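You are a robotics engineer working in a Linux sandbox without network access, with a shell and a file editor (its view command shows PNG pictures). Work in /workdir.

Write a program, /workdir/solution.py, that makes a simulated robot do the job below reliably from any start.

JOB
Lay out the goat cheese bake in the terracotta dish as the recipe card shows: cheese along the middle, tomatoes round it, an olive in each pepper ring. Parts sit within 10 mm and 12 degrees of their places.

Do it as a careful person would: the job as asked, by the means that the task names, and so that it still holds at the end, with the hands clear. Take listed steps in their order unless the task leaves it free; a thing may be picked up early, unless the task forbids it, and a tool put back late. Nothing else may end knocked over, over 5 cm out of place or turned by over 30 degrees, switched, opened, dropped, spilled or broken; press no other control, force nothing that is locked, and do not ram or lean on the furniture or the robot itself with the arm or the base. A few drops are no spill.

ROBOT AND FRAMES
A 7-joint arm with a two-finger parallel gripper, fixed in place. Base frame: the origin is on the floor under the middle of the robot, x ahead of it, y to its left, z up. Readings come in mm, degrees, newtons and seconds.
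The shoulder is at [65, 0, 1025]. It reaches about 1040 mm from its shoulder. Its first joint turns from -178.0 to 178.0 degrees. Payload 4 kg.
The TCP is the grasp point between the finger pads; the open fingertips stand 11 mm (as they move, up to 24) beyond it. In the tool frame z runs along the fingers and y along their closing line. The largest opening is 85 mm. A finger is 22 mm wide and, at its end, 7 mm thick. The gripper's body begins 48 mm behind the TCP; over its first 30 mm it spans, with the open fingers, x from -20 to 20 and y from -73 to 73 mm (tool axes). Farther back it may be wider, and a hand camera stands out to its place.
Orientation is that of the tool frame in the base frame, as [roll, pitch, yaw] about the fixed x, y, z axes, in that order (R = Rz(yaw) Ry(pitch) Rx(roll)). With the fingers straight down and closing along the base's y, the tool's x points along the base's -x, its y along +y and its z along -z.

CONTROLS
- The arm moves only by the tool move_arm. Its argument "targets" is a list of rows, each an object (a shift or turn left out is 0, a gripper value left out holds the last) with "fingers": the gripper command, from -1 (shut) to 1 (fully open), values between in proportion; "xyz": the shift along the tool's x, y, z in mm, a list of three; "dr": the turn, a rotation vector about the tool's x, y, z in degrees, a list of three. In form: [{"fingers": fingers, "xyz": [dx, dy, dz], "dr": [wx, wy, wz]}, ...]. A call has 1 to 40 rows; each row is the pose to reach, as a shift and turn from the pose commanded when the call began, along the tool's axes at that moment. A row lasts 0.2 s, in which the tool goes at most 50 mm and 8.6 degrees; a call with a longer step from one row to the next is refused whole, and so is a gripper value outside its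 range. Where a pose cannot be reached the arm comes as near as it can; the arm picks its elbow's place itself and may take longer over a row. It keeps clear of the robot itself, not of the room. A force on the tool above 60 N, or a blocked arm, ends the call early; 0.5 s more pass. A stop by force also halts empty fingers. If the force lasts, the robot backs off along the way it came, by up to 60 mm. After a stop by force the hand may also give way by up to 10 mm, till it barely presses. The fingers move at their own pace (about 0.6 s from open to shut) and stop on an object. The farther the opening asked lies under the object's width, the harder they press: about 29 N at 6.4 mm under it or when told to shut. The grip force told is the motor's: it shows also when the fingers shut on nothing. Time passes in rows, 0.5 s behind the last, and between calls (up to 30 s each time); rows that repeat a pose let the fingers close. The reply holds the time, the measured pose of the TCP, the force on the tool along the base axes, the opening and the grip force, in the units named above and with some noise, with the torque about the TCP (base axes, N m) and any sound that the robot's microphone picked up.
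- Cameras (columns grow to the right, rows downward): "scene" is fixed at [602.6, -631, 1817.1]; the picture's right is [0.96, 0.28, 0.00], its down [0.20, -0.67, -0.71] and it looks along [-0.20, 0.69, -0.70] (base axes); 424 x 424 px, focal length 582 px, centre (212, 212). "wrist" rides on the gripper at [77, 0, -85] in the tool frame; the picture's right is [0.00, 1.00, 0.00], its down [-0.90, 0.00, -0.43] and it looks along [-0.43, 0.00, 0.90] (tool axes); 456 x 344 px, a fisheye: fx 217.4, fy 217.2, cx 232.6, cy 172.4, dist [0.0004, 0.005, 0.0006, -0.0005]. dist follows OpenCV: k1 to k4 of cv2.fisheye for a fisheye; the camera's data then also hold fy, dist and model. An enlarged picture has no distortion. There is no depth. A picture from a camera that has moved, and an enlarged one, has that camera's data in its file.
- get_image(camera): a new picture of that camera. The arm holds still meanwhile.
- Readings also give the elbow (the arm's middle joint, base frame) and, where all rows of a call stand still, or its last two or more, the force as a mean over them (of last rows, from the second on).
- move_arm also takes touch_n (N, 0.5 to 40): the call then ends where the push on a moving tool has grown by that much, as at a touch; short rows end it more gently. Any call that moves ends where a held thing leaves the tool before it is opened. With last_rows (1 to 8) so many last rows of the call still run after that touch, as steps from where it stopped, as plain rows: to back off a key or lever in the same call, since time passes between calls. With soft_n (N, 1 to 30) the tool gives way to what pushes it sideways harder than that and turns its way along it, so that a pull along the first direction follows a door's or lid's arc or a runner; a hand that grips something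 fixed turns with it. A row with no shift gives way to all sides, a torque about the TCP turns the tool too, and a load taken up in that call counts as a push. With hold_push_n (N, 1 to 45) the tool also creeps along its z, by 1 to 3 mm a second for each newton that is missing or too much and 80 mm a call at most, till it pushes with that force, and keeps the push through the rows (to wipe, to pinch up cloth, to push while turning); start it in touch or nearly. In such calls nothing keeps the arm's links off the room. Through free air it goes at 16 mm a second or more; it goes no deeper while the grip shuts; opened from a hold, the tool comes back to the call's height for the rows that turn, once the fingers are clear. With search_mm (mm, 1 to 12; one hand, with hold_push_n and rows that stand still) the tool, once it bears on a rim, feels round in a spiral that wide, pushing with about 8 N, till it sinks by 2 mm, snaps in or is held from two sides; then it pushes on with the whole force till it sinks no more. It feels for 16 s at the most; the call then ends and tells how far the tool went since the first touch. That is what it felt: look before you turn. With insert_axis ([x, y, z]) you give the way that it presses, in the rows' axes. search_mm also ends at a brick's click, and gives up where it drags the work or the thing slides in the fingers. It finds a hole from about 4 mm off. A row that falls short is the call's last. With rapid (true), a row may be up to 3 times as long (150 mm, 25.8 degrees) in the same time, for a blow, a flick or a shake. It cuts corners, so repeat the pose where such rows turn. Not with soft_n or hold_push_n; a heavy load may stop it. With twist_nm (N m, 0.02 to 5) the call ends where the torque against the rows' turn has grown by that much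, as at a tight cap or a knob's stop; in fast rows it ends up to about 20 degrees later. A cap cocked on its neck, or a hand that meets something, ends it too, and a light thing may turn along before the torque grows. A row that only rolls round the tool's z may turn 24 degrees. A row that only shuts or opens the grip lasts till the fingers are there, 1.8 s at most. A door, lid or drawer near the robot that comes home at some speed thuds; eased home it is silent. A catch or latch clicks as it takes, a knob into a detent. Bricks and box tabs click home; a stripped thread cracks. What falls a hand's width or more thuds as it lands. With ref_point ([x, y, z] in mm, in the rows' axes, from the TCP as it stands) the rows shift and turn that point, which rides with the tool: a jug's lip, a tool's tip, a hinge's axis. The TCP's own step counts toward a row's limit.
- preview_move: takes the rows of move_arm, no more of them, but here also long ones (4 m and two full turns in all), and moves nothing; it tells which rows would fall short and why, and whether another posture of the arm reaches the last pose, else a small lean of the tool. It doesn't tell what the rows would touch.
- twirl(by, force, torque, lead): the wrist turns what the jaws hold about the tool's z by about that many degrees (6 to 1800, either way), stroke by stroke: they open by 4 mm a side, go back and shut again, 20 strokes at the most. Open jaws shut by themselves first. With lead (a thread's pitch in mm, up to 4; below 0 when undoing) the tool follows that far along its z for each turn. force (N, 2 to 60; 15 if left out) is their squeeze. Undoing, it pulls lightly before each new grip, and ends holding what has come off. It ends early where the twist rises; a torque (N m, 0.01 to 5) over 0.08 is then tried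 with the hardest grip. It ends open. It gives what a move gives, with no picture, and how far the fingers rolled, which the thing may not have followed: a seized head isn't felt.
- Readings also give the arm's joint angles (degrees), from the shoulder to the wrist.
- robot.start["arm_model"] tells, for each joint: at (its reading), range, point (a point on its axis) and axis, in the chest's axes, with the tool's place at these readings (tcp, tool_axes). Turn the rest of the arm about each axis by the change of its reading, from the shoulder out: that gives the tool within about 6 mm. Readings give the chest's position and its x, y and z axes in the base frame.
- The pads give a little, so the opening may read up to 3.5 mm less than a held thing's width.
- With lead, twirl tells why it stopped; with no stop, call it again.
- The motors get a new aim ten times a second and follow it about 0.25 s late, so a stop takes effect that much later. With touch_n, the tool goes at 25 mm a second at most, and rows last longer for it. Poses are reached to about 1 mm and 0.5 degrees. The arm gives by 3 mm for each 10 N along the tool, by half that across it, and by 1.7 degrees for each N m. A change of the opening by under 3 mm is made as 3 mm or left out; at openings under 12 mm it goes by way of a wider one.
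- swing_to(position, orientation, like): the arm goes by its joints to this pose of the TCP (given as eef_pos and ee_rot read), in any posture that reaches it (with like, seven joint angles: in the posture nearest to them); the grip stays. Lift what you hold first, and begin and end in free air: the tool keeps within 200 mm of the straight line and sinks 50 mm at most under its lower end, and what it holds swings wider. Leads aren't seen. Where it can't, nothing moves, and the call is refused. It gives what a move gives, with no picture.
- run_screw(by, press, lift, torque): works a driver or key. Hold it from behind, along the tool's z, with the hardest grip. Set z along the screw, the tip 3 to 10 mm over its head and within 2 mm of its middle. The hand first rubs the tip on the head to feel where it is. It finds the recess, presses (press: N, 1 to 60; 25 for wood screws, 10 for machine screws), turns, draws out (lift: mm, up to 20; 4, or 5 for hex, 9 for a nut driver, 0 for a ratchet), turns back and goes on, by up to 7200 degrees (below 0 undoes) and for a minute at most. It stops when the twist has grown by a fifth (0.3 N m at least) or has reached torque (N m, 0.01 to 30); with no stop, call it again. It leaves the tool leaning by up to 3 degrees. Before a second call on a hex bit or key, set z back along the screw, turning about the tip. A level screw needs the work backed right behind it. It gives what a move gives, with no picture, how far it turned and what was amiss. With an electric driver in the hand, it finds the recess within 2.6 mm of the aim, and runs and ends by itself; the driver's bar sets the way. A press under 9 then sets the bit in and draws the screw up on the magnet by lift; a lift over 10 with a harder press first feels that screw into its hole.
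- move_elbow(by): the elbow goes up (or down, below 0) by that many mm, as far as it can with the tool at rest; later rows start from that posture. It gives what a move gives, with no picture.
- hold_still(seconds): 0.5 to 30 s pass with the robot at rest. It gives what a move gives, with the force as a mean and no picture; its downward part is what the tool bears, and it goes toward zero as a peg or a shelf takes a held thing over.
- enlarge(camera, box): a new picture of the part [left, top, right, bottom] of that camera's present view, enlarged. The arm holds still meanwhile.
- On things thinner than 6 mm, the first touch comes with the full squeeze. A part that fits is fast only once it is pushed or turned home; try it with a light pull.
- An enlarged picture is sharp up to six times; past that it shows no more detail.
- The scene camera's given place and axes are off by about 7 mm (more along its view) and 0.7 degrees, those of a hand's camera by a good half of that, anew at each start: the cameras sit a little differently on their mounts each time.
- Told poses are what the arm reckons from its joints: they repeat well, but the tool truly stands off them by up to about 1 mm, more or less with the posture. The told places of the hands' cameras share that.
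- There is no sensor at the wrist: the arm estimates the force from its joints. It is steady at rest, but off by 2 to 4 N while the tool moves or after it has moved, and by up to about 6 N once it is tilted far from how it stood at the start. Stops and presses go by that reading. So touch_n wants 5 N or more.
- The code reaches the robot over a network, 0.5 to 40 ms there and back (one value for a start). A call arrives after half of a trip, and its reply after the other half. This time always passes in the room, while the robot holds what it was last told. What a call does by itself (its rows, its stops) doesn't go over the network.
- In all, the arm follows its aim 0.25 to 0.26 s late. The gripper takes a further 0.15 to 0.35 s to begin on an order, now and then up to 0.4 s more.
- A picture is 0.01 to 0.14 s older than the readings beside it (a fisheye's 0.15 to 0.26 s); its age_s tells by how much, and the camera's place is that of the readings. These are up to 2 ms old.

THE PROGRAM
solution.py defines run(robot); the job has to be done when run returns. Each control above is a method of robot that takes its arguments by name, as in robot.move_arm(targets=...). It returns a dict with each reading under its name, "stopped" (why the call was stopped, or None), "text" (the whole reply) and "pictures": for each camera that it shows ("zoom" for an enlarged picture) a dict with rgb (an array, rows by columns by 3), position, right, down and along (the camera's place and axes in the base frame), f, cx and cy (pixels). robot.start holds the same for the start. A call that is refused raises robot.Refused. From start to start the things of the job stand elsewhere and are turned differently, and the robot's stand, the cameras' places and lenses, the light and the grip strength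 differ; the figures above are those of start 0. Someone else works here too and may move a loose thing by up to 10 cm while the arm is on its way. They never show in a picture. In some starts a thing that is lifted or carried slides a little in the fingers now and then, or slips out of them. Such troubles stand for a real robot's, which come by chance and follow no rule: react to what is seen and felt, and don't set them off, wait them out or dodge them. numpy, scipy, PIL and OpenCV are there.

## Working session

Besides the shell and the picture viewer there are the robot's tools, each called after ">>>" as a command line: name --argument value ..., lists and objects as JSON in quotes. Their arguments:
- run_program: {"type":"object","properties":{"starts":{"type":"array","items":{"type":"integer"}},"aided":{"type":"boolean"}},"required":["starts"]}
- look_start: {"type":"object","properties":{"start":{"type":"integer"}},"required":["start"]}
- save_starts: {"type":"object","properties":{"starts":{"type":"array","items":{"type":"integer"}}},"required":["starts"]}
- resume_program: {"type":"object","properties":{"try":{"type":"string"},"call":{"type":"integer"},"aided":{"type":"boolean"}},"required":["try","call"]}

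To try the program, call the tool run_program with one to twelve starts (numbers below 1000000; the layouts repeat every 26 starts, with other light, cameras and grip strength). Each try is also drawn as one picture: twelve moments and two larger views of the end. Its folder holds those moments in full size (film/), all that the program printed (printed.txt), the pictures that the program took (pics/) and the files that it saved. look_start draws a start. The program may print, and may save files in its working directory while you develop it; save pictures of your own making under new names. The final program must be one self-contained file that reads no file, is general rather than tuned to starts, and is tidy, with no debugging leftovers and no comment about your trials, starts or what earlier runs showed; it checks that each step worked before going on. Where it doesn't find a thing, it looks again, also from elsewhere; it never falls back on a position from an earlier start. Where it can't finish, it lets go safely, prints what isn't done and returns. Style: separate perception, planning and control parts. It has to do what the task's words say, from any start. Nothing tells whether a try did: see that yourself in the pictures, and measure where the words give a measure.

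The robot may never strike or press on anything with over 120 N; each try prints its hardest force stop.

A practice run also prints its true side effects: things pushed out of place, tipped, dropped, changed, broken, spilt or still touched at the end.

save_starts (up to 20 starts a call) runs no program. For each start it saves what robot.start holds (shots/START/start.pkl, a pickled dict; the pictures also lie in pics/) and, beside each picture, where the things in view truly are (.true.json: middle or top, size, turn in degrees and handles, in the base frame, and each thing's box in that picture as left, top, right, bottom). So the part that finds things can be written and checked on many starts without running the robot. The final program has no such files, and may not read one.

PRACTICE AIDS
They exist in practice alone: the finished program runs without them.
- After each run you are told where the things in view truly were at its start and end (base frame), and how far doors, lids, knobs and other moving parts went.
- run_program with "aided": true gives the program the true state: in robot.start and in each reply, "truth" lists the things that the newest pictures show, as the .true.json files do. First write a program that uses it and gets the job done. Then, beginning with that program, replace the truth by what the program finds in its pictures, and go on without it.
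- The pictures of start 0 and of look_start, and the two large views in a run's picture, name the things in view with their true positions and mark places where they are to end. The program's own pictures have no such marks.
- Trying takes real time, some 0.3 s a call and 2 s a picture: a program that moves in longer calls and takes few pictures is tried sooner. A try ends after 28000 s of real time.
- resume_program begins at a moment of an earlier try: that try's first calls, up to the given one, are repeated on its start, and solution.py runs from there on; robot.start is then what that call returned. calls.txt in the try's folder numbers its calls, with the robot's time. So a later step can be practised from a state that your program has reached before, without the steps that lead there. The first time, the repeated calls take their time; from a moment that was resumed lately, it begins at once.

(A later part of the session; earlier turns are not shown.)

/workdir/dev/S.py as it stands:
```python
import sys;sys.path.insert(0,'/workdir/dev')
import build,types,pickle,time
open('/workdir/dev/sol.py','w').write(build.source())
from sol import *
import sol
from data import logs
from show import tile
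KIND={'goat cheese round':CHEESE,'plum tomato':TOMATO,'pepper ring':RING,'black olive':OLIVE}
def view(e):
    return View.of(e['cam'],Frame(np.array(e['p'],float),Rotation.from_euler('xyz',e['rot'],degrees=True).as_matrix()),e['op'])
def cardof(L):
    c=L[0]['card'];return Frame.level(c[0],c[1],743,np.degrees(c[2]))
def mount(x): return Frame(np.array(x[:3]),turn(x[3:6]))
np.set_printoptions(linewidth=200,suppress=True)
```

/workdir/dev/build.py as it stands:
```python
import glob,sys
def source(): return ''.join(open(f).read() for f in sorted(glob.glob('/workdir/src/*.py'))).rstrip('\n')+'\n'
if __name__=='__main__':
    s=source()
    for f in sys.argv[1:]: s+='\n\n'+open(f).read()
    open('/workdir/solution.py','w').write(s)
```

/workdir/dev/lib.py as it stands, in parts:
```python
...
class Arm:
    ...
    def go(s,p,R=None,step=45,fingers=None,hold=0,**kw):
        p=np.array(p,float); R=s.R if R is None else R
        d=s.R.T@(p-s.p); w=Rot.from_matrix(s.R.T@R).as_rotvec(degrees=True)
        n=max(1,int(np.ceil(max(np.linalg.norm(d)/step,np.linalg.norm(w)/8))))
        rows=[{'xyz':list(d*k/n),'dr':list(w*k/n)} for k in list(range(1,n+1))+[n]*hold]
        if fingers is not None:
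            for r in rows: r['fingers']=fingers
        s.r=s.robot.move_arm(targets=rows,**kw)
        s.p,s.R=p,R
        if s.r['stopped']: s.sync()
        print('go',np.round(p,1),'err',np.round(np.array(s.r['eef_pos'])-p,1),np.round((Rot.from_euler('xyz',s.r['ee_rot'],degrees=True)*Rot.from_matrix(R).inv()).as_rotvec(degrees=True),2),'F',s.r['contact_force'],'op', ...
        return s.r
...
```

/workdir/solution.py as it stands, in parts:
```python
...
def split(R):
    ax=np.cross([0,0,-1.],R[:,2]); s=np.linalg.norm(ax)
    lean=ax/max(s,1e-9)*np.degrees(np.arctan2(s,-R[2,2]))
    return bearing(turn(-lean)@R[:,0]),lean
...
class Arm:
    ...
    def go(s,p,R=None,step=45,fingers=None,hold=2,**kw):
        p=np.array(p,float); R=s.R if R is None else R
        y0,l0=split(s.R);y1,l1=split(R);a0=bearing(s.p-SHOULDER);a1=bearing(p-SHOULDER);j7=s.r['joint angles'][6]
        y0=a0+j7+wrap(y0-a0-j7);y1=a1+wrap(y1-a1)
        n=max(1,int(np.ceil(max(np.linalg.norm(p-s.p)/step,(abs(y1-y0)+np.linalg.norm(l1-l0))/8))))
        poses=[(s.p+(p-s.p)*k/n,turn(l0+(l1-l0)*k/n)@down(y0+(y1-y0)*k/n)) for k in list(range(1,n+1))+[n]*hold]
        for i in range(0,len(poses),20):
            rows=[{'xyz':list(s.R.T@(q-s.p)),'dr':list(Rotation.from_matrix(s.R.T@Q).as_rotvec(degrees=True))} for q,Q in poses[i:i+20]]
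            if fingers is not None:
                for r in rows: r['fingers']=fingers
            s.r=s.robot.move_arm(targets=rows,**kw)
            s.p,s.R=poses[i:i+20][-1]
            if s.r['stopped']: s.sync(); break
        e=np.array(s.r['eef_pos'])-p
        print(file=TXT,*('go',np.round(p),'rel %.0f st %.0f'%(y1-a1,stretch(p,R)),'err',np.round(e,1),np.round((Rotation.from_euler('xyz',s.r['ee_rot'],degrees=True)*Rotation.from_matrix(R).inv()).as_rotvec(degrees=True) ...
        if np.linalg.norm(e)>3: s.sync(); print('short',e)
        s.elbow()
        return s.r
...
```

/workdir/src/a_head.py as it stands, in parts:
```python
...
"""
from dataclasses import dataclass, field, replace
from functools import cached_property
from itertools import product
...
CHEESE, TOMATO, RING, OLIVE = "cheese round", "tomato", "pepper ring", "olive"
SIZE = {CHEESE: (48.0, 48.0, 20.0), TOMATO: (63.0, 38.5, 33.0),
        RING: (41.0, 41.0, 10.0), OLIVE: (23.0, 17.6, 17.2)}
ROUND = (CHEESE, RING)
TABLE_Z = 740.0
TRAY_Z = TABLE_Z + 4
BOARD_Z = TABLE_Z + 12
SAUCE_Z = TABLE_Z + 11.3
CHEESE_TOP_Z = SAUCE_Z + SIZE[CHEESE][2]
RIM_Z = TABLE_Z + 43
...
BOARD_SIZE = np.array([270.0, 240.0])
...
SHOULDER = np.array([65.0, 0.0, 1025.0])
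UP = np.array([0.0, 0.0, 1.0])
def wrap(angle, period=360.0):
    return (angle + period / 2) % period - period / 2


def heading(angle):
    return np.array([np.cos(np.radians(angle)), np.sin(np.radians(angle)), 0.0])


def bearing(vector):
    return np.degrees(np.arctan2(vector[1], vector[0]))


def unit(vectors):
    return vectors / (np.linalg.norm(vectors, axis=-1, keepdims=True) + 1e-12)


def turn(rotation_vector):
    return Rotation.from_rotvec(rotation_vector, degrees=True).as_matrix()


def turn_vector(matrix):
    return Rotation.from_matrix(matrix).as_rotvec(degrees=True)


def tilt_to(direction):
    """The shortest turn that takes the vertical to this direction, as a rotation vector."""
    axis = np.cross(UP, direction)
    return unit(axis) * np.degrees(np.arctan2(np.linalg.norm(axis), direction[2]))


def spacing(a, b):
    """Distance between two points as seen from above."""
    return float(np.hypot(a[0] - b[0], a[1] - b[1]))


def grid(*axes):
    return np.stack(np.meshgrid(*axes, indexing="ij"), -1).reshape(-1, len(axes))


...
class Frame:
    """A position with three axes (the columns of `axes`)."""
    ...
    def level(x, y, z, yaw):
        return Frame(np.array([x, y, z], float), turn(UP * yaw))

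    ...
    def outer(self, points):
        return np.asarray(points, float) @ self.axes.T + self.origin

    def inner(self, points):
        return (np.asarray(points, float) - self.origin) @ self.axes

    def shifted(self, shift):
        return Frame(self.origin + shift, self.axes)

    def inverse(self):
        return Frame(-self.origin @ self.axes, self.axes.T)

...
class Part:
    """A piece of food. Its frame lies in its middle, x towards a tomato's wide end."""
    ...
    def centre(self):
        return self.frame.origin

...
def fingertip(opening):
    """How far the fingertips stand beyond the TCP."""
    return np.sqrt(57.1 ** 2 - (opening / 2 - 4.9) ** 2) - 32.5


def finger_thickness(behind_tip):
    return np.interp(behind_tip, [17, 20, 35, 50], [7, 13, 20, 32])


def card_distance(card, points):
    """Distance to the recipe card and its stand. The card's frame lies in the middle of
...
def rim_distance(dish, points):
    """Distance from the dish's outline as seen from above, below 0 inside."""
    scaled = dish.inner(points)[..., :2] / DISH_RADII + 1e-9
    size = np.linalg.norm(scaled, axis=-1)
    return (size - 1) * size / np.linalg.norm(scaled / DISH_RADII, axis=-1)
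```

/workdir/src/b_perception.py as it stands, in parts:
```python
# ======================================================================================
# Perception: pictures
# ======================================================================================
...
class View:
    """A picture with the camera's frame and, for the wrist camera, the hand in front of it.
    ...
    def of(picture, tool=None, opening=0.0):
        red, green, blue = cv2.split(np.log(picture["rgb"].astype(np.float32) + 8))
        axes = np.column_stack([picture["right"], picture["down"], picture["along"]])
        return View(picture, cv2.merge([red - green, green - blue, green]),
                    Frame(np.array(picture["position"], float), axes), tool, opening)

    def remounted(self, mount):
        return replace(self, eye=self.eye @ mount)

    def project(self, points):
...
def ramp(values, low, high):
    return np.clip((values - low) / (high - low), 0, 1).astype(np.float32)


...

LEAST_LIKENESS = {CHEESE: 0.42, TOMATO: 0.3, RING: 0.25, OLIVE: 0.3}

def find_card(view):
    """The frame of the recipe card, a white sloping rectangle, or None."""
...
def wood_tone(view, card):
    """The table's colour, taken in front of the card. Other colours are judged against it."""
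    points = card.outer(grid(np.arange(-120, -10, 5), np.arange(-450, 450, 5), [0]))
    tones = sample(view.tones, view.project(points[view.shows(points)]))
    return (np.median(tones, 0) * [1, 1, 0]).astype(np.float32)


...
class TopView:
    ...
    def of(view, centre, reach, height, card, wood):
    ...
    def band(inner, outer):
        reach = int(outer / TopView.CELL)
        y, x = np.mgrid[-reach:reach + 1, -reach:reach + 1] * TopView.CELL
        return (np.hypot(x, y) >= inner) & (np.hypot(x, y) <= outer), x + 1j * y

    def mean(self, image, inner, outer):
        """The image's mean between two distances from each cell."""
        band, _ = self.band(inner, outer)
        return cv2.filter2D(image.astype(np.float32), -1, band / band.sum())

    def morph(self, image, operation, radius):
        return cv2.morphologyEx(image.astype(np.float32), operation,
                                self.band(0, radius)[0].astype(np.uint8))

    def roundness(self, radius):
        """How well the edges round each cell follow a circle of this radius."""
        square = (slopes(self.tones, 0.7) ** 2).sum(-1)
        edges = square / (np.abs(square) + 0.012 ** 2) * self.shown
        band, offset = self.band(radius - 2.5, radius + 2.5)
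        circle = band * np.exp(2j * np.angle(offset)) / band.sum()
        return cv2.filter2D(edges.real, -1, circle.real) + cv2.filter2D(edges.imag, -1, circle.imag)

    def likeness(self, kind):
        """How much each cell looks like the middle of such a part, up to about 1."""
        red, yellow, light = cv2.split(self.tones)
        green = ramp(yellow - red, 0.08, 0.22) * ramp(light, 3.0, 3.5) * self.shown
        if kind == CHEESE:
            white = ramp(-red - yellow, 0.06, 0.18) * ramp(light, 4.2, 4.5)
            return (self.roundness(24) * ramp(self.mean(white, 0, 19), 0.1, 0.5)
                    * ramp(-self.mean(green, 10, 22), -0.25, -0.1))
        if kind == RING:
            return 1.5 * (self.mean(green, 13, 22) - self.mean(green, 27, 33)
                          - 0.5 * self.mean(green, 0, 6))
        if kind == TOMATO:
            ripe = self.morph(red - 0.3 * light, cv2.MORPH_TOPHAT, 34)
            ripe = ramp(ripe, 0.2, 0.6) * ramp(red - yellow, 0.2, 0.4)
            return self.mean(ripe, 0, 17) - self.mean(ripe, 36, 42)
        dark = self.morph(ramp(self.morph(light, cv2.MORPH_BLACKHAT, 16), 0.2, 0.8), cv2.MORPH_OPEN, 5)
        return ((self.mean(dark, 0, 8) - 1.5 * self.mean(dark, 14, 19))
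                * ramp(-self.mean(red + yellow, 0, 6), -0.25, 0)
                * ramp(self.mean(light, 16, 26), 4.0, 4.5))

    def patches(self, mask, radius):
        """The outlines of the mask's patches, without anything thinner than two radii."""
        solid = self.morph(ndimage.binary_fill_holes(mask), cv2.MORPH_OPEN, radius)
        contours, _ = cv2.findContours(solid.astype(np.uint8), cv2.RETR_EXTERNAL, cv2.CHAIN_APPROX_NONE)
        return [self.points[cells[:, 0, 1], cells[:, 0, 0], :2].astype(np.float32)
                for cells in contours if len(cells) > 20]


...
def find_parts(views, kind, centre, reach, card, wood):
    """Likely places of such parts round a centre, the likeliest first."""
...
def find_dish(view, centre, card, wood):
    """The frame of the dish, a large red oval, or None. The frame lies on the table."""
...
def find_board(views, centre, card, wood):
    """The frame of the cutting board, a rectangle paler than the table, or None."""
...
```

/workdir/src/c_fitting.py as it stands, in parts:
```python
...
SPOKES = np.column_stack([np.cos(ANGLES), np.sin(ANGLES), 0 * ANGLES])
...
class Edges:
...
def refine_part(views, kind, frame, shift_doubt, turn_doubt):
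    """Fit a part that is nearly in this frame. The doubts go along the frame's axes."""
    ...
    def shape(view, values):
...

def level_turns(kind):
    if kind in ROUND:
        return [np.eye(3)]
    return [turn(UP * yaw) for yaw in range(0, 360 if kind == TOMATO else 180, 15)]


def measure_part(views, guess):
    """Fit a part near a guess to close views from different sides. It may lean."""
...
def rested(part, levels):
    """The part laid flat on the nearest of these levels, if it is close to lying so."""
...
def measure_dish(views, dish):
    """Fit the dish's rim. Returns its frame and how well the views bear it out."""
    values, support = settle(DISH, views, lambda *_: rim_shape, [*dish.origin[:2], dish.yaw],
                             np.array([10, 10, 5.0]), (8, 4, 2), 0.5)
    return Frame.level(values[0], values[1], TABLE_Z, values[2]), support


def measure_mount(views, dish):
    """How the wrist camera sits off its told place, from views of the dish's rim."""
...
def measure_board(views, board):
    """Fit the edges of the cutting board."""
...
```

View /workdir/view/a.png

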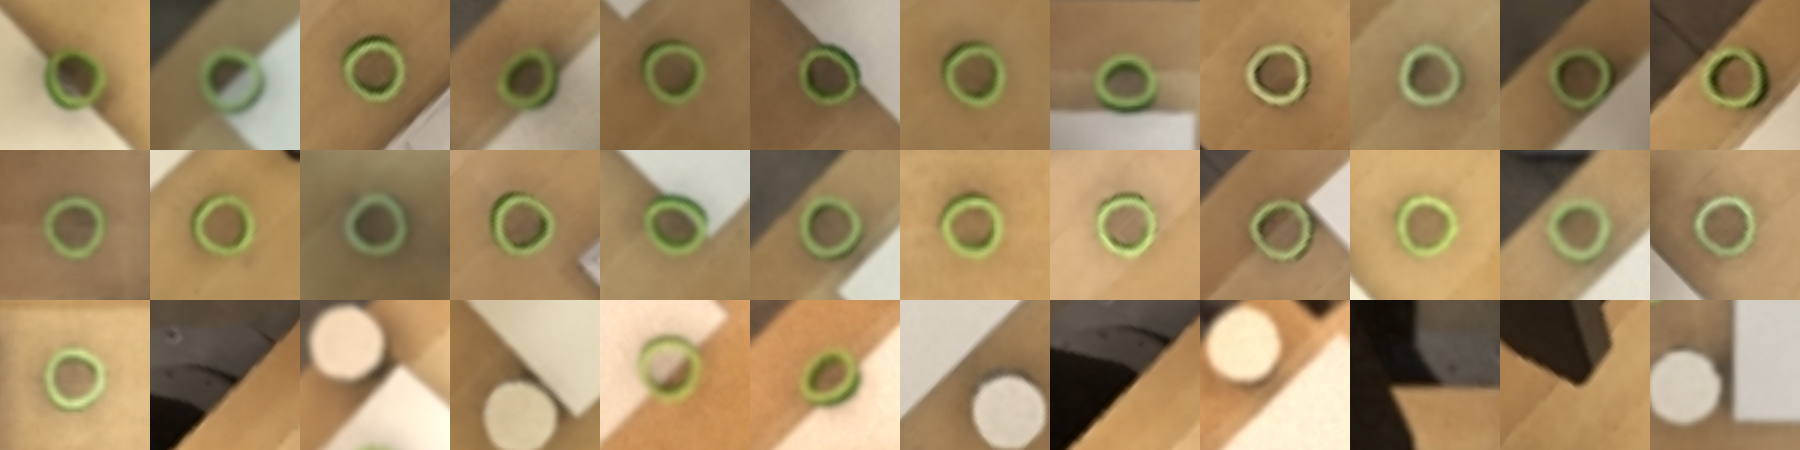

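```bash
cd /workdir && python3 - <<'EOF'
s=open('src/b_perception.py').read()
a=s.index('        dark = self.morph(ramp(');b=s.index('    def patches')
s=s[:a]+'''        dark = ramp(self.morph(light + 0.5 * yellow, cv2.MORPH_BLACKHAT, 16), 0.2, 0.7)
        streak = cv2.dilate(self.mean(dark, 0, 4), self.band(17, 20)[0].astype(np.uint8))
        return ((self.mean(dark, 0, 7) - 0.5 * self.mean(dark, 14, 19) - 0.5 * streak) * no_ring
                * ramp(-self.mean(red + yellow, 0, 6), -0.35, -0.1)
                * ramp(self.mean(light, 16, 26), 4.0, 4.5))

'''+s[b:]
s=s.replace('''        if kind == CHEESE:
            white''','''        no_ring = ramp(-self.mean(green, 10, 22), -0.25, -0.1)
        if kind == CHEESE:
            white''')
s=s.replace('''            return (self.roundness(24) * ramp(self.mean(white, 0, 19), 0.1, 0.5)
                    * ramp(-self.mean(green, 10, 22), -0.25, -0.1))''','''            return self.roundness(24) * ramp(self.mean(white, 0, 19), 0.1, 0.5) * no_ring''')
s=s.replace("OLIVE: 0.3}","OLIVE: 0.4}")
open('src/b_perception.py','w').write(s)
EOF
cat > src/d_planning.py <<'EOF'
# ======================================================================================
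# Planning
# ======================================================================================

@dataclass(frozen=True)
class Place:
    """Where the recipe wants a part, in the dish's frame, and the place that it lies on."""
    kind: str
    x: float
    y: float
    yaw: float = 0.0
    on: "Place" = None

    @property
    def frame(self):
        floor = CHEESE_TOP_Z if self.on else SAUCE_Z
        return Frame.level(self.x, self.y, floor - TABLE_Z + SIZE[self.kind][2] / 2, self.yaw)

    def error(self, frame):
        """How far a part with this frame in the dish is off: in mm and in degrees."""
        twist = 0 if self.kind in ROUND else wrap(frame.yaw - self.yaw, 180)
        return np.linalg.norm(frame.origin - self.frame.origin), max(abs(twist), frame.tilt)

    def __str__(self):
        return f"{self.kind} at ({self.x:.0f}, {self.y:.0f}) in the dish"


def recipe():
    """The card's steps in their order. On each side the two outer tomatoes go in first,
    while there is room for the fingers at their ends."""
    cheeses = [Place(CHEESE, x, 0) for x in (-60, 0, 60)]
    tomatoes = [Place(TOMATO, x, side * y, side * yaw) for side in (1, -1)
                for x, y, yaw in ((-74, 51, 16.5), (74, 51, -16.5), (0, 61, 0))]
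    rings = [Place(RING, cheese.x, 0, on=cheese) for cheese in cheeses]
    olives = [Place(OLIVE, ring.x, 0, on=ring) for ring in rings]
    return cheeses + tomatoes + rings + olives


class Trouble(Exception):
    """A step did not work out."""


WRIST_BACK = 309.5
LEAST_STRETCH, MOST_STRETCH, MOST_TWIST = 280.0, 722.0, 138.0
WIDE_OPEN = 85.0
APPROACH = 55.0
CARRY_Z = RIM_Z + 30
VIEW_DISTANCE, BASELINE = 240.0, 100.0
FINGERS_DOWN = np.diag([1.0, -1.0, -1.0])


def pointing(yaw, lean):
    """Tool axes: fingers down at this yaw, then leaned by this rotation vector."""
    return turn(lean) @ turn(UP * yaw) @ FINGERS_DOWN


def yaw_and_lean(axes):
    lean = tilt_to(-axes[:, 2])
    return bearing(turn(-lean) @ axes[:, 0]), lean


def wrist(tool):
    """The wrist as seen from the shoulder."""
    return tool.outer([0, 0, -WRIST_BACK]) - SHOULDER


def twist(tool):
    """About how far the last joint is turned for this pose."""
    return wrap(yaw_and_lean(tool.axes)[0] - bearing(wrist(tool)))


def reach_margin(tool):
    stretch = np.linalg.norm(wrist(tool))
    return min(stretch - LEAST_STRETCH, MOST_STRETCH - stretch)


def backed(tool, distance):
    return tool.shifted(-distance * tool.axes[:, 2])


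@cache
def hand_points(opening):
    """Points on the fingers, the gripper's body and the camera, in the tool frame."""
    fingers = [(x, side * (opening / 2 + share * finger_thickness(behind)), fingertip(opening) - behind)
               for behind, x, side, share in grid([0, 6, 12, 17, 20, 27, 35, 50],
                                                  [-11, -5.5, 0, 5.5, 11], [-1, 1], [0, 1])]
    return np.r_[fingers, grid([-20, 20], np.linspace(-73, 73, 7), [-48, -78]),
                 grid([55, 110], [-30, 0, 30], [-65, -160]), 50 * SPOKES[::4] - 180 * UP]


@dataclass(frozen=True, eq=False)
class Surroundings:
    """What the hand has to keep clear of. `loose` parts are known only roughly."""
    card: Frame
    dish: Frame = None
    board: Frame = None
    placed: tuple = ()
    loose: tuple = ()

    def card_room(self, tool):
        return card_distance(self.card, tool.outer(hand_points(WIDE_OPEN))).min()

    def room(self, points):
        """The least distance of these points from anything. Heights are known well, so
        room above a flat top counts fourfold."""
        def above(level):
            return 4 * (points[:, 2] - level)

        rim = rim_distance(self.dish, points)
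        wall = np.interp(points[:, 2], [SAUCE_Z, RIM_Z], [-21, -9]) - rim
        gaps = [above(TABLE_Z), card_distance(self.card, points) - 12,
                np.maximum.reduce([rim, points[:, 2] - RIM_Z, np.minimum(wall, above(SAUCE_Z))])]
        if self.board:
            beside = (np.abs(self.board.inner(points)[:, :2]) - BOARD_SIZE / 2).max(1)
            gaps.append(np.maximum(beside - 1, above(BOARD_Z)))
        for part in self.placed:
            local, half = part.frame.inner(points), np.array(SIZE[part.kind]) / 2
            if part.kind in ROUND:
                gaps.append(np.maximum(np.hypot(*local.T[:2]) - half[0], 4 * (local[:, 2] - half[2])))
            else:
                size = np.linalg.norm(local / half, 2.3, axis=1)
                gaps.append(np.linalg.norm(local, axis=1) * (1 - 1 / size))
        for part in self.loose:
            length, _, height = SIZE[part.kind]
            beside = np.hypot(*(points - part.centre).T[:2]) - length / 2
            gaps.append(np.maximum(beside, points[:, 2] - BOARD_Z - height))
        return np.min(gaps)


@dataclass(frozen=True, eq=False)
class Grip:
    """A way to hold a part: the tool's frame in the part's frame, and the width held."""
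    tool: Frame
    width: float
    cost: float


@dataclass(frozen=True, eq=False)
class Transfer:
    """A plan for one part: where and how wide the hand takes it and where it lets go."""
    part: Part
    grip: Grip
    pick: Frame
    put: Frame
    opening: float


# For each kind: the closing line's angle to the part's long axis, the width there and a
# cost; then how high above the part's underside the fingertips end, with a cost.
HOLDS = {CHEESE: ([(90, 48.0, 0)], [(5, 0), (9, 1), (13, 3)]),
         RING: ([(90, 40.5, 0)], [(2, 0), (4, 1.5), (6, 4)]),
         TOMATO: ([(90, 38.5, 0), (270, 38.5, 0), (0, 62.5, 1), (180, 62.5, 1)], [(8, 0), (12, 2)]),
         OLIVE: ([(90, 17.6, 0), (0, 23.0, 4)], [(5.5, 0), (8, 3), (10.7, 7)])}
SYMMETRY = {CHEESE: 15, RING: 15, TOMATO: 360, OLIVE: 180}
RELEASE_GAP = 8.0


def grips(kind):
    sides, heights = HOLDS[kind]
    for (angle, width, side_cost), (height, cost), pitch in product(sides, heights, range(-32, 33, 8)):
        axes = turn(UP * (angle + 90)) @ FINGERS_DOWN @ turn([0, pitch, 0])
        beyond_middle = ((SIZE[kind][2] / 2 - height) - 11 * abs(np.sin(np.radians(pitch)))) / np.cos(np.radians(pitch))
        if beyond_middle > -2.5:
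            tool = Frame((beyond_middle - fingertip(width)) * axes[:, 2], axes)
            yield Grip(tool, width, side_cost + cost + abs(pitch) / 8 + max(0, 2 - beyond_middle))


def best_pose(kind, frame, grip, openings, around):
    """The cost and the best tool pose for this grip on a part in this frame."""
    hand = np.concatenate([hand_points(opening) for opening in openings])
    best = np.inf, None
    for yaw in range(0, 360, SYMMETRY[kind]):
        tool = frame @ Frame.level(0, 0, 0, yaw) @ grip.tool
        raised = tool.shifted(UP * (CARRY_Z - TABLE_Z))
        margin = min(reach_margin(pose) for pose in (tool, raised, backed(tool, APPROACH)))
        if margin < 0 or abs(twist(tool)) > MOST_TWIST:
            continue
        cost = (twist(tool) / 110) ** 2 + tool.tilt / 20 + max(0, 20 - margin) / 20
        if cost < best[0]:
            room = around.room(tool.outer(hand))
            cost += max(0, 6 - room) ** 2 / 3 if room > -1 else np.inf
            best = min(best, (cost, tool), key=lambda choice: choice[0])
    return best


def plan_transfer(part, goals, around):
    """The best way to take a part to one of the goals: pairs of a frame and a cost."""
    best, plan = np.inf, None
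    for grip in sorted(grips(part.kind), key=lambda grip: grip.cost):
        if grip.cost >= best:
            break
        put_cost, put = min(((cost + extra, tool) for goal, extra in goals for cost, tool in
                             [best_pose(part.kind, goal, grip, (grip.width, grip.width + RELEASE_GAP), around)]),
                            key=lambda choice: choice[0])
        for gap, gap_cost in ((16, 0), (9, 1.5)):
            if grip.cost + put_cost + gap_cost < best:
                pick_cost, pick = best_pose(part.kind, part.frame, grip, (grip.width, grip.width + gap), around)
                if grip.cost + put_cost + gap_cost + pick_cost < best:
                    best = grip.cost + put_cost + gap_cost + pick_cost
                    plan = Transfer(part, grip, pick, put, grip.width + gap)
    if plan is None:
        raise Trouble(f"no room or reach to move the {part.kind}")
    return plan


def plan_view(seat, eye, target, around, turned=0, leaned=0, baseline=0):
    """Tool poses that put the camera, which sits at `seat` on the tool, at `eye` and a
    baseline to the side of it, with the target in view. The tool is twisted and leaned
    outward about as asked; a place out of reach is drawn in."""
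    outward = heading(bearing(eye - SHOULDER))
    inward = outward * np.sign(450 - spacing(eye, SHOULDER))
    options = grid(np.arange(0, 400, 20), np.arange(-120, 121, 20), np.arange(-18, 25, 6), [1, -1])
    costs = np.abs(options[:, :3] - [0, turned, leaned]) @ [1 / 2, 1 / 15, 1 / 4]
    for pull, yaw, lean, side in options[np.argsort(costs, kind="stable")]:
        axes = pointing(bearing(outward) + yaw, np.cross(outward, UP) * lean)
        first = Frame(eye + pull * inward - axes @ seat.origin, axes)
        poses = first, first.shifted(side * baseline * axes[:, 1])
        sights = [unit((tool @ seat).inner(target)) for tool in poses]
        if (all(reach_margin(tool) > 0 and abs(twist(tool)) < MOST_TWIST for tool in poses)
                and all(-0.5 < sight[1] < 0.1 and sight[2] > 0.8 for sight in sights)
                and all(around.card_room(tool) > 30 for tool in poses)):
            return poses
    raise Trouble("no place to look from")


def plan_path(start, start_twist, goal, around, step):
    """Poses from start to goal, a step apart at most. The way bends where a straight one
    would leave the arm's reach or come near the card."""
    (yaw, lean), (goal_yaw, goal_lean) = yaw_and_lean(start.axes), yaw_and_lean(goal.axes)
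    swing = (bearing(wrist(goal)) + twist(goal)) - (bearing(wrist(start)) + start_twist)
    swing += wrap(goal_yaw - yaw - swing)
    distance = np.linalg.norm(goal.origin - start.origin)
    count = int(1.3 * max(distance / step, (abs(swing) + np.linalg.norm(goal_lean - lean)) / 7.5)) + 1
    shares = np.arange(1, count + 1) / count
    shares -= 0.2 * np.sin(2 * np.pi * shares) / (2 * np.pi)

    def path(bend):
        for share in shares:
            point = start.origin + share * (goal.origin - start.origin)
            pull = np.clip(450 - spacing(point, SHOULDER), -distance / 4, distance / 4)
            point = point + heading(bearing(point - SHOULDER)) * pull * bend * np.sin(np.pi * share)
            yield Frame(point, pointing(yaw + share * swing, lean + share * (goal_lean - lean)))

    def shortfall(poses):
        return max(max(0, -5 - reach_margin(pose), 25 - around.card_room(pose)) for pose in poses)

    return min((list(path(bend)) for bend in (0, 0.25, 0.5, 0.75, 1)), key=shortfall)


EOF
cat > src/e_control.py <<'EOF'
# ======================================================================================
# Control
# ======================================================================================

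class Arm:
    """Moves the arm and the fingers, and checks that they did as asked."""
    HOLDING_FORCE, GENTLE_FORCE = 1.0, 2.8

    def __init__(self, robot):
        self.robot, self.reading = robot, robot.start
        self.aimed_opening = WIDE_OPEN

    @property
    def pose(self):
        return Frame(np.array(self.reading["eef_pos"], float),
                     Rotation.from_euler("xyz", self.reading["ee_rot"], degrees=True).as_matrix())

    @property
    def opening(self):
        return self.reading["opening"]

    @property
    def holding(self):
        return self.reading["gripper_force"] > self.HOLDING_FORCE

    def follow(self, poses, **guard):
        """Pass through the poses. Returns why the arm stopped early, or None."""
        aimed = self.pose
        poses = list(poses)
        while poses:
            batch, poses = poses[:20], poses[20:]
            steps = [aimed.inverse() @ pose for pose in batch + batch[-1:] * (0 if poses else 2)]
            self.reading = self.robot.move_arm(targets=[
                {"xyz": step.origin.tolist(), "dr": turn_vector(step.axes).tolist(),
                 "fingers": self.aimed_opening / 42.5 - 1} for step in steps], **guard)
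            if self.reading["stopped"]:
                return self.reading["stopped"]
            aimed = batch[-1]
        return None

    def slide(self, goal, step=30.0, **guard):
        """Go straight to a pose near by. Returns why the arm stopped early, or None."""
        start = self.pose
        move = start.inverse() @ goal
        rotation = turn_vector(move.axes)
        count = int(max(np.linalg.norm(move.origin) / step, np.linalg.norm(rotation) / 6)) + 1
        return self.follow((start @ Frame(share * move.origin, turn(share * rotation))
                            for share in np.arange(1, count + 1) / count), **guard)

    def rise(self, height):
        if self.pose.origin[2] < height - 2:
            self.slide(self.pose.shifted(UP * (height - self.pose.origin[2])))

    def travel(self, goal, around, step=40.0):
        """Go to a pose through free air, never lower than the lower end."""
        for _ in range(3):
            last_joint = self.reading["joint angles"][6]
            now = last_joint + wrap(twist(self.pose) - last_joint)
            stop = self.follow(plan_path(self.pose, now, goal, around, step))
            if stop:
                raise Trouble(f"stopped on the way: {stop}")
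            self.raise_elbow()
            miss = self.pose.inverse() @ goal
            if np.linalg.norm(miss.origin) < 5 and np.linalg.norm(turn_vector(miss.axes)) < 2:
                return
        raise Trouble("the arm did not get there")

    def raise_elbow(self):
        """Bring the elbow back up if it has swung aside, where the arm is less exact."""
        line = unit(wrist(self.pose))
        elbow = np.array(self.reading["elbow"]) - SHOULDER
        elbow -= line * (elbow @ line)
        highest = np.linalg.norm(elbow) * np.hypot(*line[:2])
        if elbow[2] < 0.94 * highest:
            self.reading = self.robot.move_elbow(by=float(highest - elbow[2]))

    def feel_to(self, goal, step):
        """Go straight to a pose, stopping at a touch. Returns how far short it ended."""
        self.slide(goal, step, touch_n=7)
        return np.linalg.norm(goal.origin - self.pose.origin)

    def open_to(self, opening):
        self.aimed_opening = float(np.clip(opening, 0, WIDE_OPEN))
        for _ in range(3):
            self.follow([self.pose])
            if self.holding or abs(self.opening - self.aimed_opening) < 1.5:
                return

    def release(self, opening):
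        for _ in range(3):
            self.open_to(opening)
            if not self.holding:
                return

    def grip(self, width):
        """Close on a part of about this width, only as hard as holding it takes.

        The fingers make no small steps, so each firmer try starts from a wider opening.
        """
        aim = width - 0.7
        while aim > width - 6:
            self.open_to(aim)
            force = self.reading["gripper_force"]
            if force > self.GENTLE_FORCE:
                return
            self.release(aim + 4)
            aim -= 0.7 if force > 0.5 else 1.1
        raise Trouble("the fingers closed on nothing")


class Camera:
    """Takes pictures with the wrist camera."""

    def __init__(self, arm):
        self.arm = arm
        self.plain = View.of(arm.robot.start["pictures"]["wrist"])
        self.seat = arm.pose.inverse() @ self.plain.eye
        self.mount = Frame.level(0, 0, 0, 0)

    def view(self, reply, name):
        self.arm.reading = {**self.arm.reading, **reply}
        return View.of(reply["pictures"][name], self.arm.pose, self.arm.opening).remounted(self.mount)

    def look(self):
        return self.view(self.arm.robot.get_image(camera="wrist"), "wrist")

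    def zoom(self, target, radius):
        """An enlarged picture of what lies within a radius of the target."""
        now = replace(self.plain, eye=self.arm.pose @ self.seat)
        size = np.array(now.tones.shape[1::-1])
        half = min(size.min() // 2 - 1, int(now.picture["f"] * np.arctan(radius / np.linalg.norm(target - now.eye.origin))))
        middle = np.clip(now.project(target), half, size - half).astype(int)
        box = np.r_[middle - half, middle + half].tolist()
        return self.view(self.arm.robot.enlarge(camera="wrist", box=box), "zoom")


EOF
cat > src/f_job.py <<'EOF'
# ======================================================================================
# The job
# ======================================================================================

class Cook:
    """Finds the things, then fills the recipe's places one by one, checking each."""
    SURE_FIT = 0.45
    GOOD, TOLERABLE = (4.5, 6.0), (9.0, 11.0)
    TRIES = 7

    def __init__(self, robot):
        self.robot, self.arm = robot, Arm(robot)
        self.camera = Camera(self.arm)
        self.card = self.dish = self.board = self.wood = None
        self.loose = {}
        self.placed = {}
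        self.surveys = 0

    def around(self, loose=(), without=None):
        placed = [replace(part, frame=self.dish @ part.frame)
                  for place, part in self.placed.items() if place != without]
        return Surroundings(self.card, self.dish, self.board, tuple(placed), tuple(loose))

    def go(self, pose):
        self.arm.rise(min(pose.origin[2], CARRY_Z + 50))
        self.arm.travel(pose, self.around())

    def go_to_view(self, eye, target, **how):
        """Take the camera to a viewpoint. Returns the pose for a second view beside it."""
        first, second = plan_view(self.camera.seat, eye, target, self.around(), **how)
        self.arm.aimed_opening = WIDE_OPEN
        self.go(first)
        return second

    def overview(self, spot):
        spot = spot * [1, 1, 0] + TABLE_Z * UP
        self.go_to_view(spot + 450 * UP, spot, leaned=20)
        return self.camera.look()

    def find(self, views, kind, centre, reach):
        """Parts of a kind that are not yet in their places."""
        taken = [part.centre for part in self.around().placed if part.kind == kind]
        return [part for part in find_parts(views, kind, centre, reach, self.card, self.wood)
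                if all(spacing(part.centre, other) > 0.6 * SIZE[kind][1] + 5 for other in taken)]

    # ---- getting the bearings ----

    def prepare(self):
        picture = self.robot.start["pictures"]["scene"]
        for _ in range(3):
            self.card = self.card or find_card(View.of(picture))
            picture = picture if self.card else self.robot.get_image(camera="scene")["pictures"]["scene"]
        if self.card is None:
            raise Trouble("the recipe card was not found")
        self.arm.rise(1075)
        self.search_dish()
        self.calibrate()
        self.survey()

    def search_dish(self):
        for back, across in ((-250, 0), (-280, 150), (-280, -150), (-380, 0), (-250, 350), (-250, -350)):
            spot = self.card.outer([back, across, 0])
            view = self.overview(spot)
            self.wood = wood_tone(view, self.card) if self.wood is None else self.wood
            dish = find_dish(view, spot, self.card, self.wood)
            if dish:
                return self.set_dish(dish)
        raise Trouble("the dish was not found")

    def set_dish(self, dish):
        """Of the dish's two ends, +x stays the same one; at first it is the right-hand one."""
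        wanted = self.dish.yaw if self.dish else self.card.yaw - 90
        self.dish = Frame.level(*dish.origin, wanted + wrap(dish.yaw - wanted, 180))

    def calibrate(self):
        """Look at the dish's rim from all round, to learn how the camera truly sits."""
        for _ in range(3):
            middle, views = self.dish.origin + (RIM_Z - TABLE_Z) * UP, []
            for turned, height, ahead, aside in ((-100, 300, 40, 70), (-40, 380, 60, -80), (0, 240, 10, 0),
                                                 (40, 380, 60, 80), (100, 300, 40, -70)):
                offset = turn(UP * (bearing(middle - SHOULDER) + turned)) @ [ahead, aside, height]
                self.go_to_view(middle + offset, middle, turned=turned)
                views.append(self.camera.zoom(middle, 200))
            mount, dish, support = measure_mount(views, self.dish)
            if support > self.SURE_FIT:
                self.camera.mount = self.camera.mount @ mount
                return self.set_dish(dish)
            self.search_dish()
        raise Trouble("the dish's rim could not be measured")

    def survey(self):
        """Look over the table for the board and the parts, each time from other places."""
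        middle = self.card.inner(self.dish.origin)[1]
        back, shift = ((-250, 0), (-380, 100), (-130, -100))[self.surveys % 3]
        self.surveys += 1
        views = [self.overview(self.card.outer([back, middle + across + shift, 0]))
                 for across in (330, 0, -220, -440)]
        board = find_board(views, self.dish.origin, self.card, self.wood)
        self.board = measure_board(views, board) if board else self.board
        self.loose = {kind: self.find(views, kind, self.dish.origin, 760) for kind in SIZE}

    # ---- looking closely ----

    def levels(self, part):
        if rim_distance(self.dish, part.centre) < 0:
            return [SAUCE_Z, CHEESE_TOP_Z]
        return [TABLE_Z, BOARD_Z] + [TRAY_Z] * (part.kind == TOMATO)

    def inspect(self, guess, search=True):
        """Measure the part that lies at or near a guess. Returns it and its neighbours."""
        for _ in range(3):
            aside = self.go_to_view(guess.centre + VIEW_DISTANCE * UP, guess.centre, baseline=BASELINE)
            wide = self.camera.look()
            if not search:
                break
            near = self.find([wide], guess.kind, guess.centre, 150)
            if not near:
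                raise Trouble(f"no {guess.kind} lies where one was seen")
            before, guess = guess, min(near, key=lambda part: spacing(part.centre, guess.centre) - 60 * part.score)
            if spacing(guess.centre, before.centre) < 15:
                break
        views = [self.camera.zoom(guess.centre, 55)]
        self.go(aside)
        views.append(self.camera.zoom(guess.centre, 55))
        part = rested(measure_part(views, guess), self.levels(guess))
        if part.score < self.SURE_FIT:
            raise Trouble(f"the {guess.kind} could not be made out")
        neighbours = [other for kind in SIZE for other in self.find([wide], kind, part.centre, 130)
                      if spacing(other.centre, part.centre) > (SIZE[part.kind][1] + SIZE[kind][1]) / 2 - 6]
        return part, neighbours

    def locate(self, kind):
        """Measure one loose part of this kind: first one astray in the dish, else the likeliest."""
        if not self.loose[kind]:
            self.survey()
        if not self.loose[kind]:
            raise Trouble(f"no {kind} was found")
        guess = max(self.loose[kind], key=lambda part: part.score)
        self.loose[kind].remove(guess)
        part, neighbours = self.inspect(guess)
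        return part, neighbours

    def follow_dish(self):
        """Check from here that the dish stands where it stood."""
        dish, support = measure_dish([self.camera.look()], self.dish)
        return dish, support

    def check_dish(self, newest=None):
        """Measure the dish and every part that was put in it."""
        for _ in range(3):
            middle = self.dish.origin + 30 * UP
            aside = self.go_to_view(middle + 270 * UP, middle, leaned=6, baseline=BASELINE)
            dish, support = measure_dish([self.camera.zoom(middle, 200)], self.dish)
            if support > self.SURE_FIT and spacing(dish.origin, self.dish.origin) < 10:
                break
            self.search_dish()
        else:
            raise Trouble("the dish could not be made out")
        if spacing(dish.origin, self.dish.origin) > 2 or abs(wrap(dish.yaw - self.dish.yaw)) > 1.5:
            self.set_dish(dish)
        views = [self.camera.zoom(middle, 120)]
        self.go(aside)
        views.append(self.camera.zoom(middle, 120))
        for place, known in list(self.placed.items()):
            guess = replace(known, frame=self.dish @ known.frame)
            part = recheck_part(views, guess)
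            if place == newest or part.score < 0.8 * known.score:
                part = max(part, measure_part(views, guess), key=lambda fit: fit.score)
            if part.score < self.SURE_FIT - 0.1:
                del self.placed[place]
            else:
                part = rested(part, self.levels(part))
                self.placed[place] = replace(part, frame=self.dish.inverse() @ part.frame)

    # ---- moving a part ----

    def goals(self, place):
        """The frames in which a part fills this place, each with a cost."""
        frame = place.frame
        if place.on:
            below = self.placed[place.on].centre
            frame = frame.shifted((below - frame.origin) * [1, 1, 0])
        if place.kind == OLIVE:
            frame = frame.shifted(6 * UP)
        frame = self.dish @ frame
        return [(frame, 0)] + [(frame @ Frame.level(0, 0, 0, 180), 15)] * (place.kind == TOMATO)

    def pick(self, plan):
        arm, part = self.arm, plan.part
        arm.aimed_opening = plan.opening
        hover = backed(plan.pick, APPROACH)
        self.go(hover.shifted(UP * max(0, CARRY_Z + 20 - hover.origin[2])))
        arm.slide(hover)
        again = recheck_part([self.camera.zoom(part.centre, 50)], part)
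        if again.score < 0.3 or spacing(again.centre, part.centre) > 4:
            raise Trouble(f"the {part.kind} has moved")
        if arm.feel_to(plan.pick, 5) > 2.5:
            raise Trouble(f"the fingers met something at the {part.kind}")
        arm.grip(plan.grip.width)
        arm.slide(arm.pose.shifted(UP * 8), 4)
        arm.rise(arm.pose.origin[2] - 8 + CARRY_Z - part.foot)
        if not arm.holding:
            raise Trouble(f"the {part.kind} slipped out")

    def put(self, plan):
        arm = self.arm
        foot = Part(plan.part.kind, plan.put @ plan.grip.tool.inverse()).foot
        arm.travel(plan.put.shifted(UP * (CARRY_Z - foot + 10)), self.around(), step=30)
        self.camera.zoom(arm.pose.outer(plan.grip.tool.inverse().origin), 45)
        self.follow_dish()
        if not arm.holding:
            raise Trouble(f"the {plan.part.kind} slipped out")
        arm.slide(plan.put.shifted(UP * 30), 20)
        arm.feel_to(plan.put.shifted(UP * 0.5), 4)
        self.let_go(plan.grip.width)

    def let_go(self, width):
        arm = self.arm
        arm.release(width + RELEASE_GAP)
        arm.slide(backed(arm.pose, 40), 15)

    def fill(self, place):
        """Bring a part to this place, or set right the one that lies there."""
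        if place in self.placed:
            known = self.placed[place]
            part, neighbours = self.inspect(replace(known, frame=self.dish @ known.frame), search=False)
        else:
            part, neighbours = self.locate(place.kind)
        plan = plan_transfer(part, self.goals(place), self.around(neighbours, without=place))
        try:
            self.pick(plan)
            self.put(plan)
        except Trouble:
            self.loose[place.kind].insert(0, replace(part, score=2))
            raise
        self.placed[place] = Part(place.kind, self.dish.inverse() @ plan.put @ plan.grip.tool.inverse())
        self.check_dish(newest=place)

    def within(self, place, limits):
        return place in self.placed and np.all(np.less(place.error(self.placed[place].frame), limits))

    def work(self):
        self.prepare()
        places = recipe()
        tries = dict.fromkeys(places, 0)
        while True:
            waiting = [place for place in places if tries[place] < self.TRIES
                       and not self.within(place, self.GOOD if tries[place] < 3 else self.TOLERABLE)
                       and (place.on is None or place.on in self.placed)]
            if not waiting:
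                break
            tries[waiting[0]] += 1
            try:
                self.fill(waiting[0])
            except Trouble as trouble:
                print(f"Trying again: {trouble}.")
                self.arm.release(self.arm.opening + RELEASE_GAP)
                self.arm.slide(backed(self.arm.pose, 40), 15)

    def undone(self):
        return [place for place in recipe() if not self.within(place, self.TOLERABLE)]


def run(robot):
    cook = Cook(robot)
    try:
        cook.work()
    except Trouble as trouble:
        print(f"Stopped: {trouble}.")
    undone = cook.undone()
    print("Not done: " + "; ".join(map(str, undone)) if undone else "The bake is laid out.")
EOF
python3 - <<'EOF'
s=open('/workdir/src/c_fitting.py').read()
s=s.replace('''def level_turns(kind):''','''def recheck_part(views, part):
    """Fit a part again that should still be as it was."""
    return refine_part(views, part.kind, part.frame, [3, 3, 0.7],
                       [1, 1, 0.01] if part.kind in ROUND else [0.5, 0.5, 5])


def level_turns(kind):''')
open('/workdir/src/c_fitting.py','w').write(s)
s=open('/workdir/src/a_head.py').read()
s=s.replace("from dataclasses import dataclass, field, replace\nfrom functools import cached_property","from dataclasses import dataclass, replace\nfrom functools import cache")
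open('/workdir/src/a_head.py','w').write(s)
EOF
cat > dev/shim.py <<'EOF'
# ---- development logging (not part of the final program) ----
import pickle as _pickle, time as _time, traceback as _tb
_LOG=[];_TXT=open('trace.txt','w');_STATE={}
_KIND={'goat cheese round':CHEESE,'plum tomato':TOMATO,'pepper ring':RING,'black olive':OLIVE}
def _say(*a): print('%6.1f'%_STATE.get('clock',0),*a,file=_TXT,flush=True)
def _vs(part):
    T=[t for t in _STATE.get('truth') or [] if _KIND.get(t['name'])==part.kind]
    s='%s %s yaw %.0f tilt %.0f sc %.2f'%(part.kind[:6],part.centre.round(1),part.frame.yaw,part.frame.tilt,part.score)
    if T:
        t=min(T,key=lambda t:np.linalg.norm(part.centre-t['centre']))
        s+=' | err %s dyaw %.0f truetilt %.0f'%((part.centre-t['centre']).round(1),0 if part.kind in ROUND else wrap(part.frame.yaw-t['yaw'],360 if part.kind==TOMATO else 180),t['tilt'])
    return s
class _Robot:
    def __init__(s,r): s._r=r;s.start=r.start;s.Refused=r.Refused;s.n=0
    def __getattr__(s,name):
        f=getattr(s._r,name)
        def call(**kw):
            s.n+=1;r=f(**kw);_STATE['clock']=r.get('clock',0)
            if r.get('truth'): _STATE['truth']=r['truth']
            if name in('get_image','enlarge'):
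                who=[fr.name for fr in _tb.extract_stack() if fr.name in vars(Cook)]
                _LOG.append(dict(n=s.n,tag=who[-1],who=who,cam=list(r['pictures'].values())[-1] if name=='get_image' else r['pictures']['zoom'],truth=r.get('truth'),p=r['eef_pos'],rot=r['ee_rot'],op=r['opening'],box=kw.get('box'),mount=_STATE['cook'].camera.mount.origin.tolist()+turn_vector(_STATE['cook'].camera.mount.axes).tolist()))
                _say('  #%d pic'%s.n,len(_LOG)-1,who[-1])
            else:
                snd=[l for l in r['text'].split('\n') if 'sound' in l.lower() or 'thud' in l.lower()]
                _say('  #%d'%s.n,name,len(kw.get('targets',[])),'T' if 'touch_n' in kw else '',r['eef_pos'],'F',r['contact_force'],'op %.1f/%.1f'%(r['opening'],_STATE['cook'].arm.aimed_opening),'g',r['gripper_force'],'j7',r['joint angles'][6],r['stopped'] or '',*snd)
            return r
        return call
def _wrap(name,show):
    f=globals()[name]
    def g(*a,**k):
        r=f(*a,**k);_say(name,show(r,*a));return r
    globals()[name]=g
def _idx(views): return [next((i for i in range(len(_LOG)-1,-1,-1) if _LOG[i]['cam'] is v.picture),None) for v in views]
_FITS=[]
def _fit(name):
    def show(r,views,guess):
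        _FITS.append((name,_idx(views),guess.kind,guess.frame.origin,guess.frame.axes,r.frame.origin,r.frame.axes,r.score));return _vs(r)
    _wrap(name,show)
_fit('measure_part');_fit('recheck_part')
def _dish(d):
    T=[t for t in _STATE.get('truth') or [] if 'dish' in t['name']]
    return '%s %.1f'%(d.origin[:2].round(1),d.yaw)+(' | err %s %.1f'%((d.origin-T[0]['centre'])[:2].round(1),wrap(d.yaw-T[0]['yaw'],180)) if T else '')
_wrap('measure_dish',lambda r,*a:_dish(r[0])+' sup %.2f'%r[1])
_wrap('measure_mount',lambda r,*a:'%s %s '%(r[0].origin.round(1),turn_vector(r[0].axes).round(2))+_dish(r[1])+' sup %.2f'%r[2])
_wrap('find_parts',lambda r,v,k,*a:k+' '+' '.join('(%d,%d)%.2f'%(*p.centre[:2],p.score) for p in r))
_wrap('plan_transfer',lambda r,*a:'w %.1f open %.1f cost %.1f pick tilt %.0f tw %.0f put tilt %.0f tw %.0f room %.1f %.1f'%(r.grip.width,r.opening,r.grip.cost,r.pick.tilt,twist(r.pick),r.put.tilt,twist(r.put),a[-1].room(r.pick.outer(hand_points(r.opening))),a[-1].room(r.put.outer(hand_points(r.grip.width+RELEASE_GAP)))))
_init=Cook.__init__
def _i(s,r): _STATE['cook']=s;_init(s,r)
Cook.__init__=_i
_fill=Cook.fill
def _f(s,place):
    _say('==== FILL',place)
    try: _fill(s,place)
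    except Trouble as t: _say('TROUBLE',t);raise
    _say('RESULT',place,np.round(place.error(s.placed[place].frame),1) if place in s.placed else None)
Cook.fill=_f
_run=run
def run(robot):
    np.set_printoptions(suppress=True);t0=_time.process_time()
    try: _run(_Robot(robot))
    finally:
        _say('cpu',_time.process_time()-t0);c=_STATE['cook']
        _pickle.dump(_LOG,open('log.pkl','wb'));_pickle.dump(dict(fits=_FITS,card=c.card and (c.card.origin,c.card.axes),wood=c.wood),open('fits.pkl','wb'))
EOF
python3 dev/build.py dev/shim.py && python3 -c "
import ast;ast.parse(open('/workdir/solution.py').read())"
cat > dev/t_plan.py <<'EOF'
from S import *
import json
for s in range(26):
    st=pickle.load(open('shots/%d/start.pkl'%s,'rb'));T=json.load(open('shots/%d/pics/000_scene.true.json'%s))
    T=T if isinstance(T,list) else list(T.values())[0]
    card=find_card(View.of(st['pictures']['scene']));t=T[0];w=card.yaw-90;dish=Frame.level(*t['centre'][:2],740,w+wrap(t['yaw']-w,180))
    tool=Frame(np.array(st['eef_pos']),Rotation.from_euler('xyz',st['ee_rot'],degrees=True).as_matrix());seat=tool.inverse()@View.of(st['pictures']['wrist']).eye
    P=[Part(KIND[t['name']],Frame.level(*t['centre'],t['yaw'])) for t in T if t['name'] in KIND]
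    placed=[];out=[];t0=time.time()
    for pl in recipe():
        goal=dish@pl.frame
        if pl.kind==OLIVE: goal=goal.shifted(6*UP)
        ar=Surroundings(card,dish,None,tuple(placed));r=[]
        for p in P:
            if p.kind!=pl.kind or (pl.kind!=TOMATO and pl.x!=0): continue
            try:
                plan_view(seat,p.centre+240*UP,p.centre,ar,baseline=100)
                q=plan_transfer(p,[(goal,0)],ar);r.append((q.grip.cost,q.grip.width,ar.room(q.put.outer(hand_points(q.grip.width+8)))))
            except Trouble as e: r.append((99,0,0))
        if r: out.append('%s%.0f/%.0f/%.0f'%(pl.kind[0],*max(r)[:2],min(x[2] for x in r)))
        placed.append(Part(pl.kind,dish@pl.frame))
    print(s,len(P),*out,'%.0fs'%(time.time()-t0))
EOF
python3 dev/t_plan.py
```

```text
Traceback (most recent call last):
  File "/workdir/dev/t_plan.py", line 6, in <module>
    card=find_card(View.of(st['pictures']['scene']));t=T[0];w=card.yaw-90;dish=Frame.level(*t['centre'][:2],740,w+wrap(t['yaw']-w,180))
                                                       ~^^^
TypeError: 'float' object is not subscriptable
```

```bash
cd /workdir && head -c 400 shots/0/pics/000_scene.true.json; sed -i 's/else list(T.values())\[0\]/else [v for v in T.values() if isinstance(v,list) and v and isinstance(v[0],dict)][0]/' dev/t_plan.py && timeout 550 python3 dev/t_plan.py
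```

```text
{"time_s": 0.0, "things": [{"name": "terracotta dish", "centre": [320.0, 467.0, 762.0], "size": [341.0, 218.0, 43.0], "yaw": -2.0, "tilt": 0, "foot_top_z": [740.0, 783.0], "box": [168, 163, 294, 232]}, {"name": "plum tomato", "centre": [-31.0, 642.0, 760.0], "size": [63.0, 39.0, 33.0], "yaw": 48.0, "tilt": 0, "foot_top_z": [744.0, 777.0], "box": [123, 130, 143, 144]}, {"name": "plum tomato", "cent0 15 c1/48/8 t3/62/8 t3/62/8 t4/38/3 t3/62/6 t3/62/6 t4/38/3 p0/40/8 o0/18/8 1s
1 15 c0/48/25 t99/0/0 t99/0/0 t99/0/0 t99/0/0 t99/0/0 t99/0/0 p4/40/9 o0/18/8 1s
2 15 c0/48/8 t3/62/8 t3/62/8 t4/38/1 t3/62/6 t3/62/6 t4/38/1 p4/40/7 o0/18/8 1s
3 15 c1/48/8 t3/62/8 t3/62/8 t4/38/3 t3/62/6 t3/62/6 t4/38/3 p0/40/8 o0/18/8 1s
4 15 c0/48/8 t2/62/8 t2/62/8 t3/38/3 t2/62/8 t2/62/8 t3/38/3 p0/40/8 o0/18/8 0s
5 15 c0/48/8 t3/62/8 t3/62/8 t4/38/3 t3/62/6 t3/62/6 t4/38/3 p2/40/8 o0/18/8 1s
6 15 c2/48/25 t4/62/8 t4/62/8 t4/38/1 t4/62/4 t4/62/4 t4/38/1 p2/40/9 o0/18/8 1s
7 15 c0/48/26 t3/62/8 t3/62/8 t4/38/1 t3/62/6 t3/62/6 t4/38/1 p0/40/11 o0/18/8 1s
8 15 c0/48/8 t2/62/8 t2/62/8 t3/38/3 t2/62/8 t2/62/8 t3/38/3 p0/40/7 o0/18/8 0s
9 15 c2/48/25 t1/62/8 t1/62/8 t1/62/1 t1/62/8 t1/62/8 t1/62/1 p0/40/9 o0/18/8 1s
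10 15 c1/48/8 t3/62/8 t3/62/8 t2/38/2 t3/62/6 t3/62/6 t4/38/3 p0/40/7 o0/18/8 1s
11 15 c2/48/8 t3/62/8 t3/62/8 t4/38/3 t3/62/6 t3/62/6 t4/38/3 p0/40/8 o0/18/8 1s
12 15 c2/48/21 t1/62/8 t1/62/8 t2/38/1 t1/62/8 t1/62/8 t2/38/1 p0/40/9 o0/18/8 1s
13 15 c0/48/8 t3/62/8 t3/62/8 t4/38/3 t3/62/6 t3/62/6 t4/38/3 p0/40/7 o0/18/8 1s
14 15 c1/48/7 t1/62/8 t1/62/8 t2/38/3 t1/62/8 t1/62/8 t2/38/3 p0/40/7 o0/18/8 0s
15 15 c0/48/8 t2/62/8 t2/62/8 t3/38/3 t2/62/8 t2/62/8 t3/38/3 p0/40/8 o1/18/8 0s
16 15 c0/48/8 t3/62/8 t3/62/8 t3/38/3 t3/62/6 t3/62/6 t3/38/3 p0/40/7 o1/18/8 1s
17 15 c0/48/8 t2/62/8 t2/62/8 t3/38/3 t2/62/8 t2/62/8 t3/38/3 p0/40/7 o0/18/8 0s
18 15 c0/48/8 t1/62/8 t1/62/8 t2/38/3 t1/62/8 t1/62/8 t2/38/3 p0/40/8 o11/23/8 0s
19 15 c2/48/13 t1/62/8 t1/62/8 t2/38/3 t1/62/8 t1/62/8 t2/38/3 p2/40/10 o1/18/8 0s
20 15 c0/48/8 t4/62/8 t4/62/8 t4/62/1 t4/62/4 t4/62/4 t4/38/3 p0/40/7 o4/18/8 1s
21 15 c1/48/23 t3/62/8 t3/62/8 t4/38/1 t3/62/6 t3/62/6 t4/38/1 p0/40/9 o0/18/8 1s
22 15 c0/48/8 t1/62/8 t1/62/8 t2/38/3 t1/62/8 t1/62/8 t2/38/3 p0/40/8 o0/18/8 0s
23 15 c0/48/26 t2/62/8 t2/62/8 t4/38/1 t2/62/8 t2/62/8 t4/38/1 p2/40/11 o1/18/8 1s
24 15 c2/48/25 t3/62/8 t3/62/8 t4/38/1 t3/62/6 t3/62/6 t4/38/1 p0/40/9 o0/18/8 1s
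25 15 c1/48/26 t1/62/8 t1/62/8 t1/62/1 t1/62/8 t1/62/8 t1/62/1 p0/40/11 o1/18/8 1s
```

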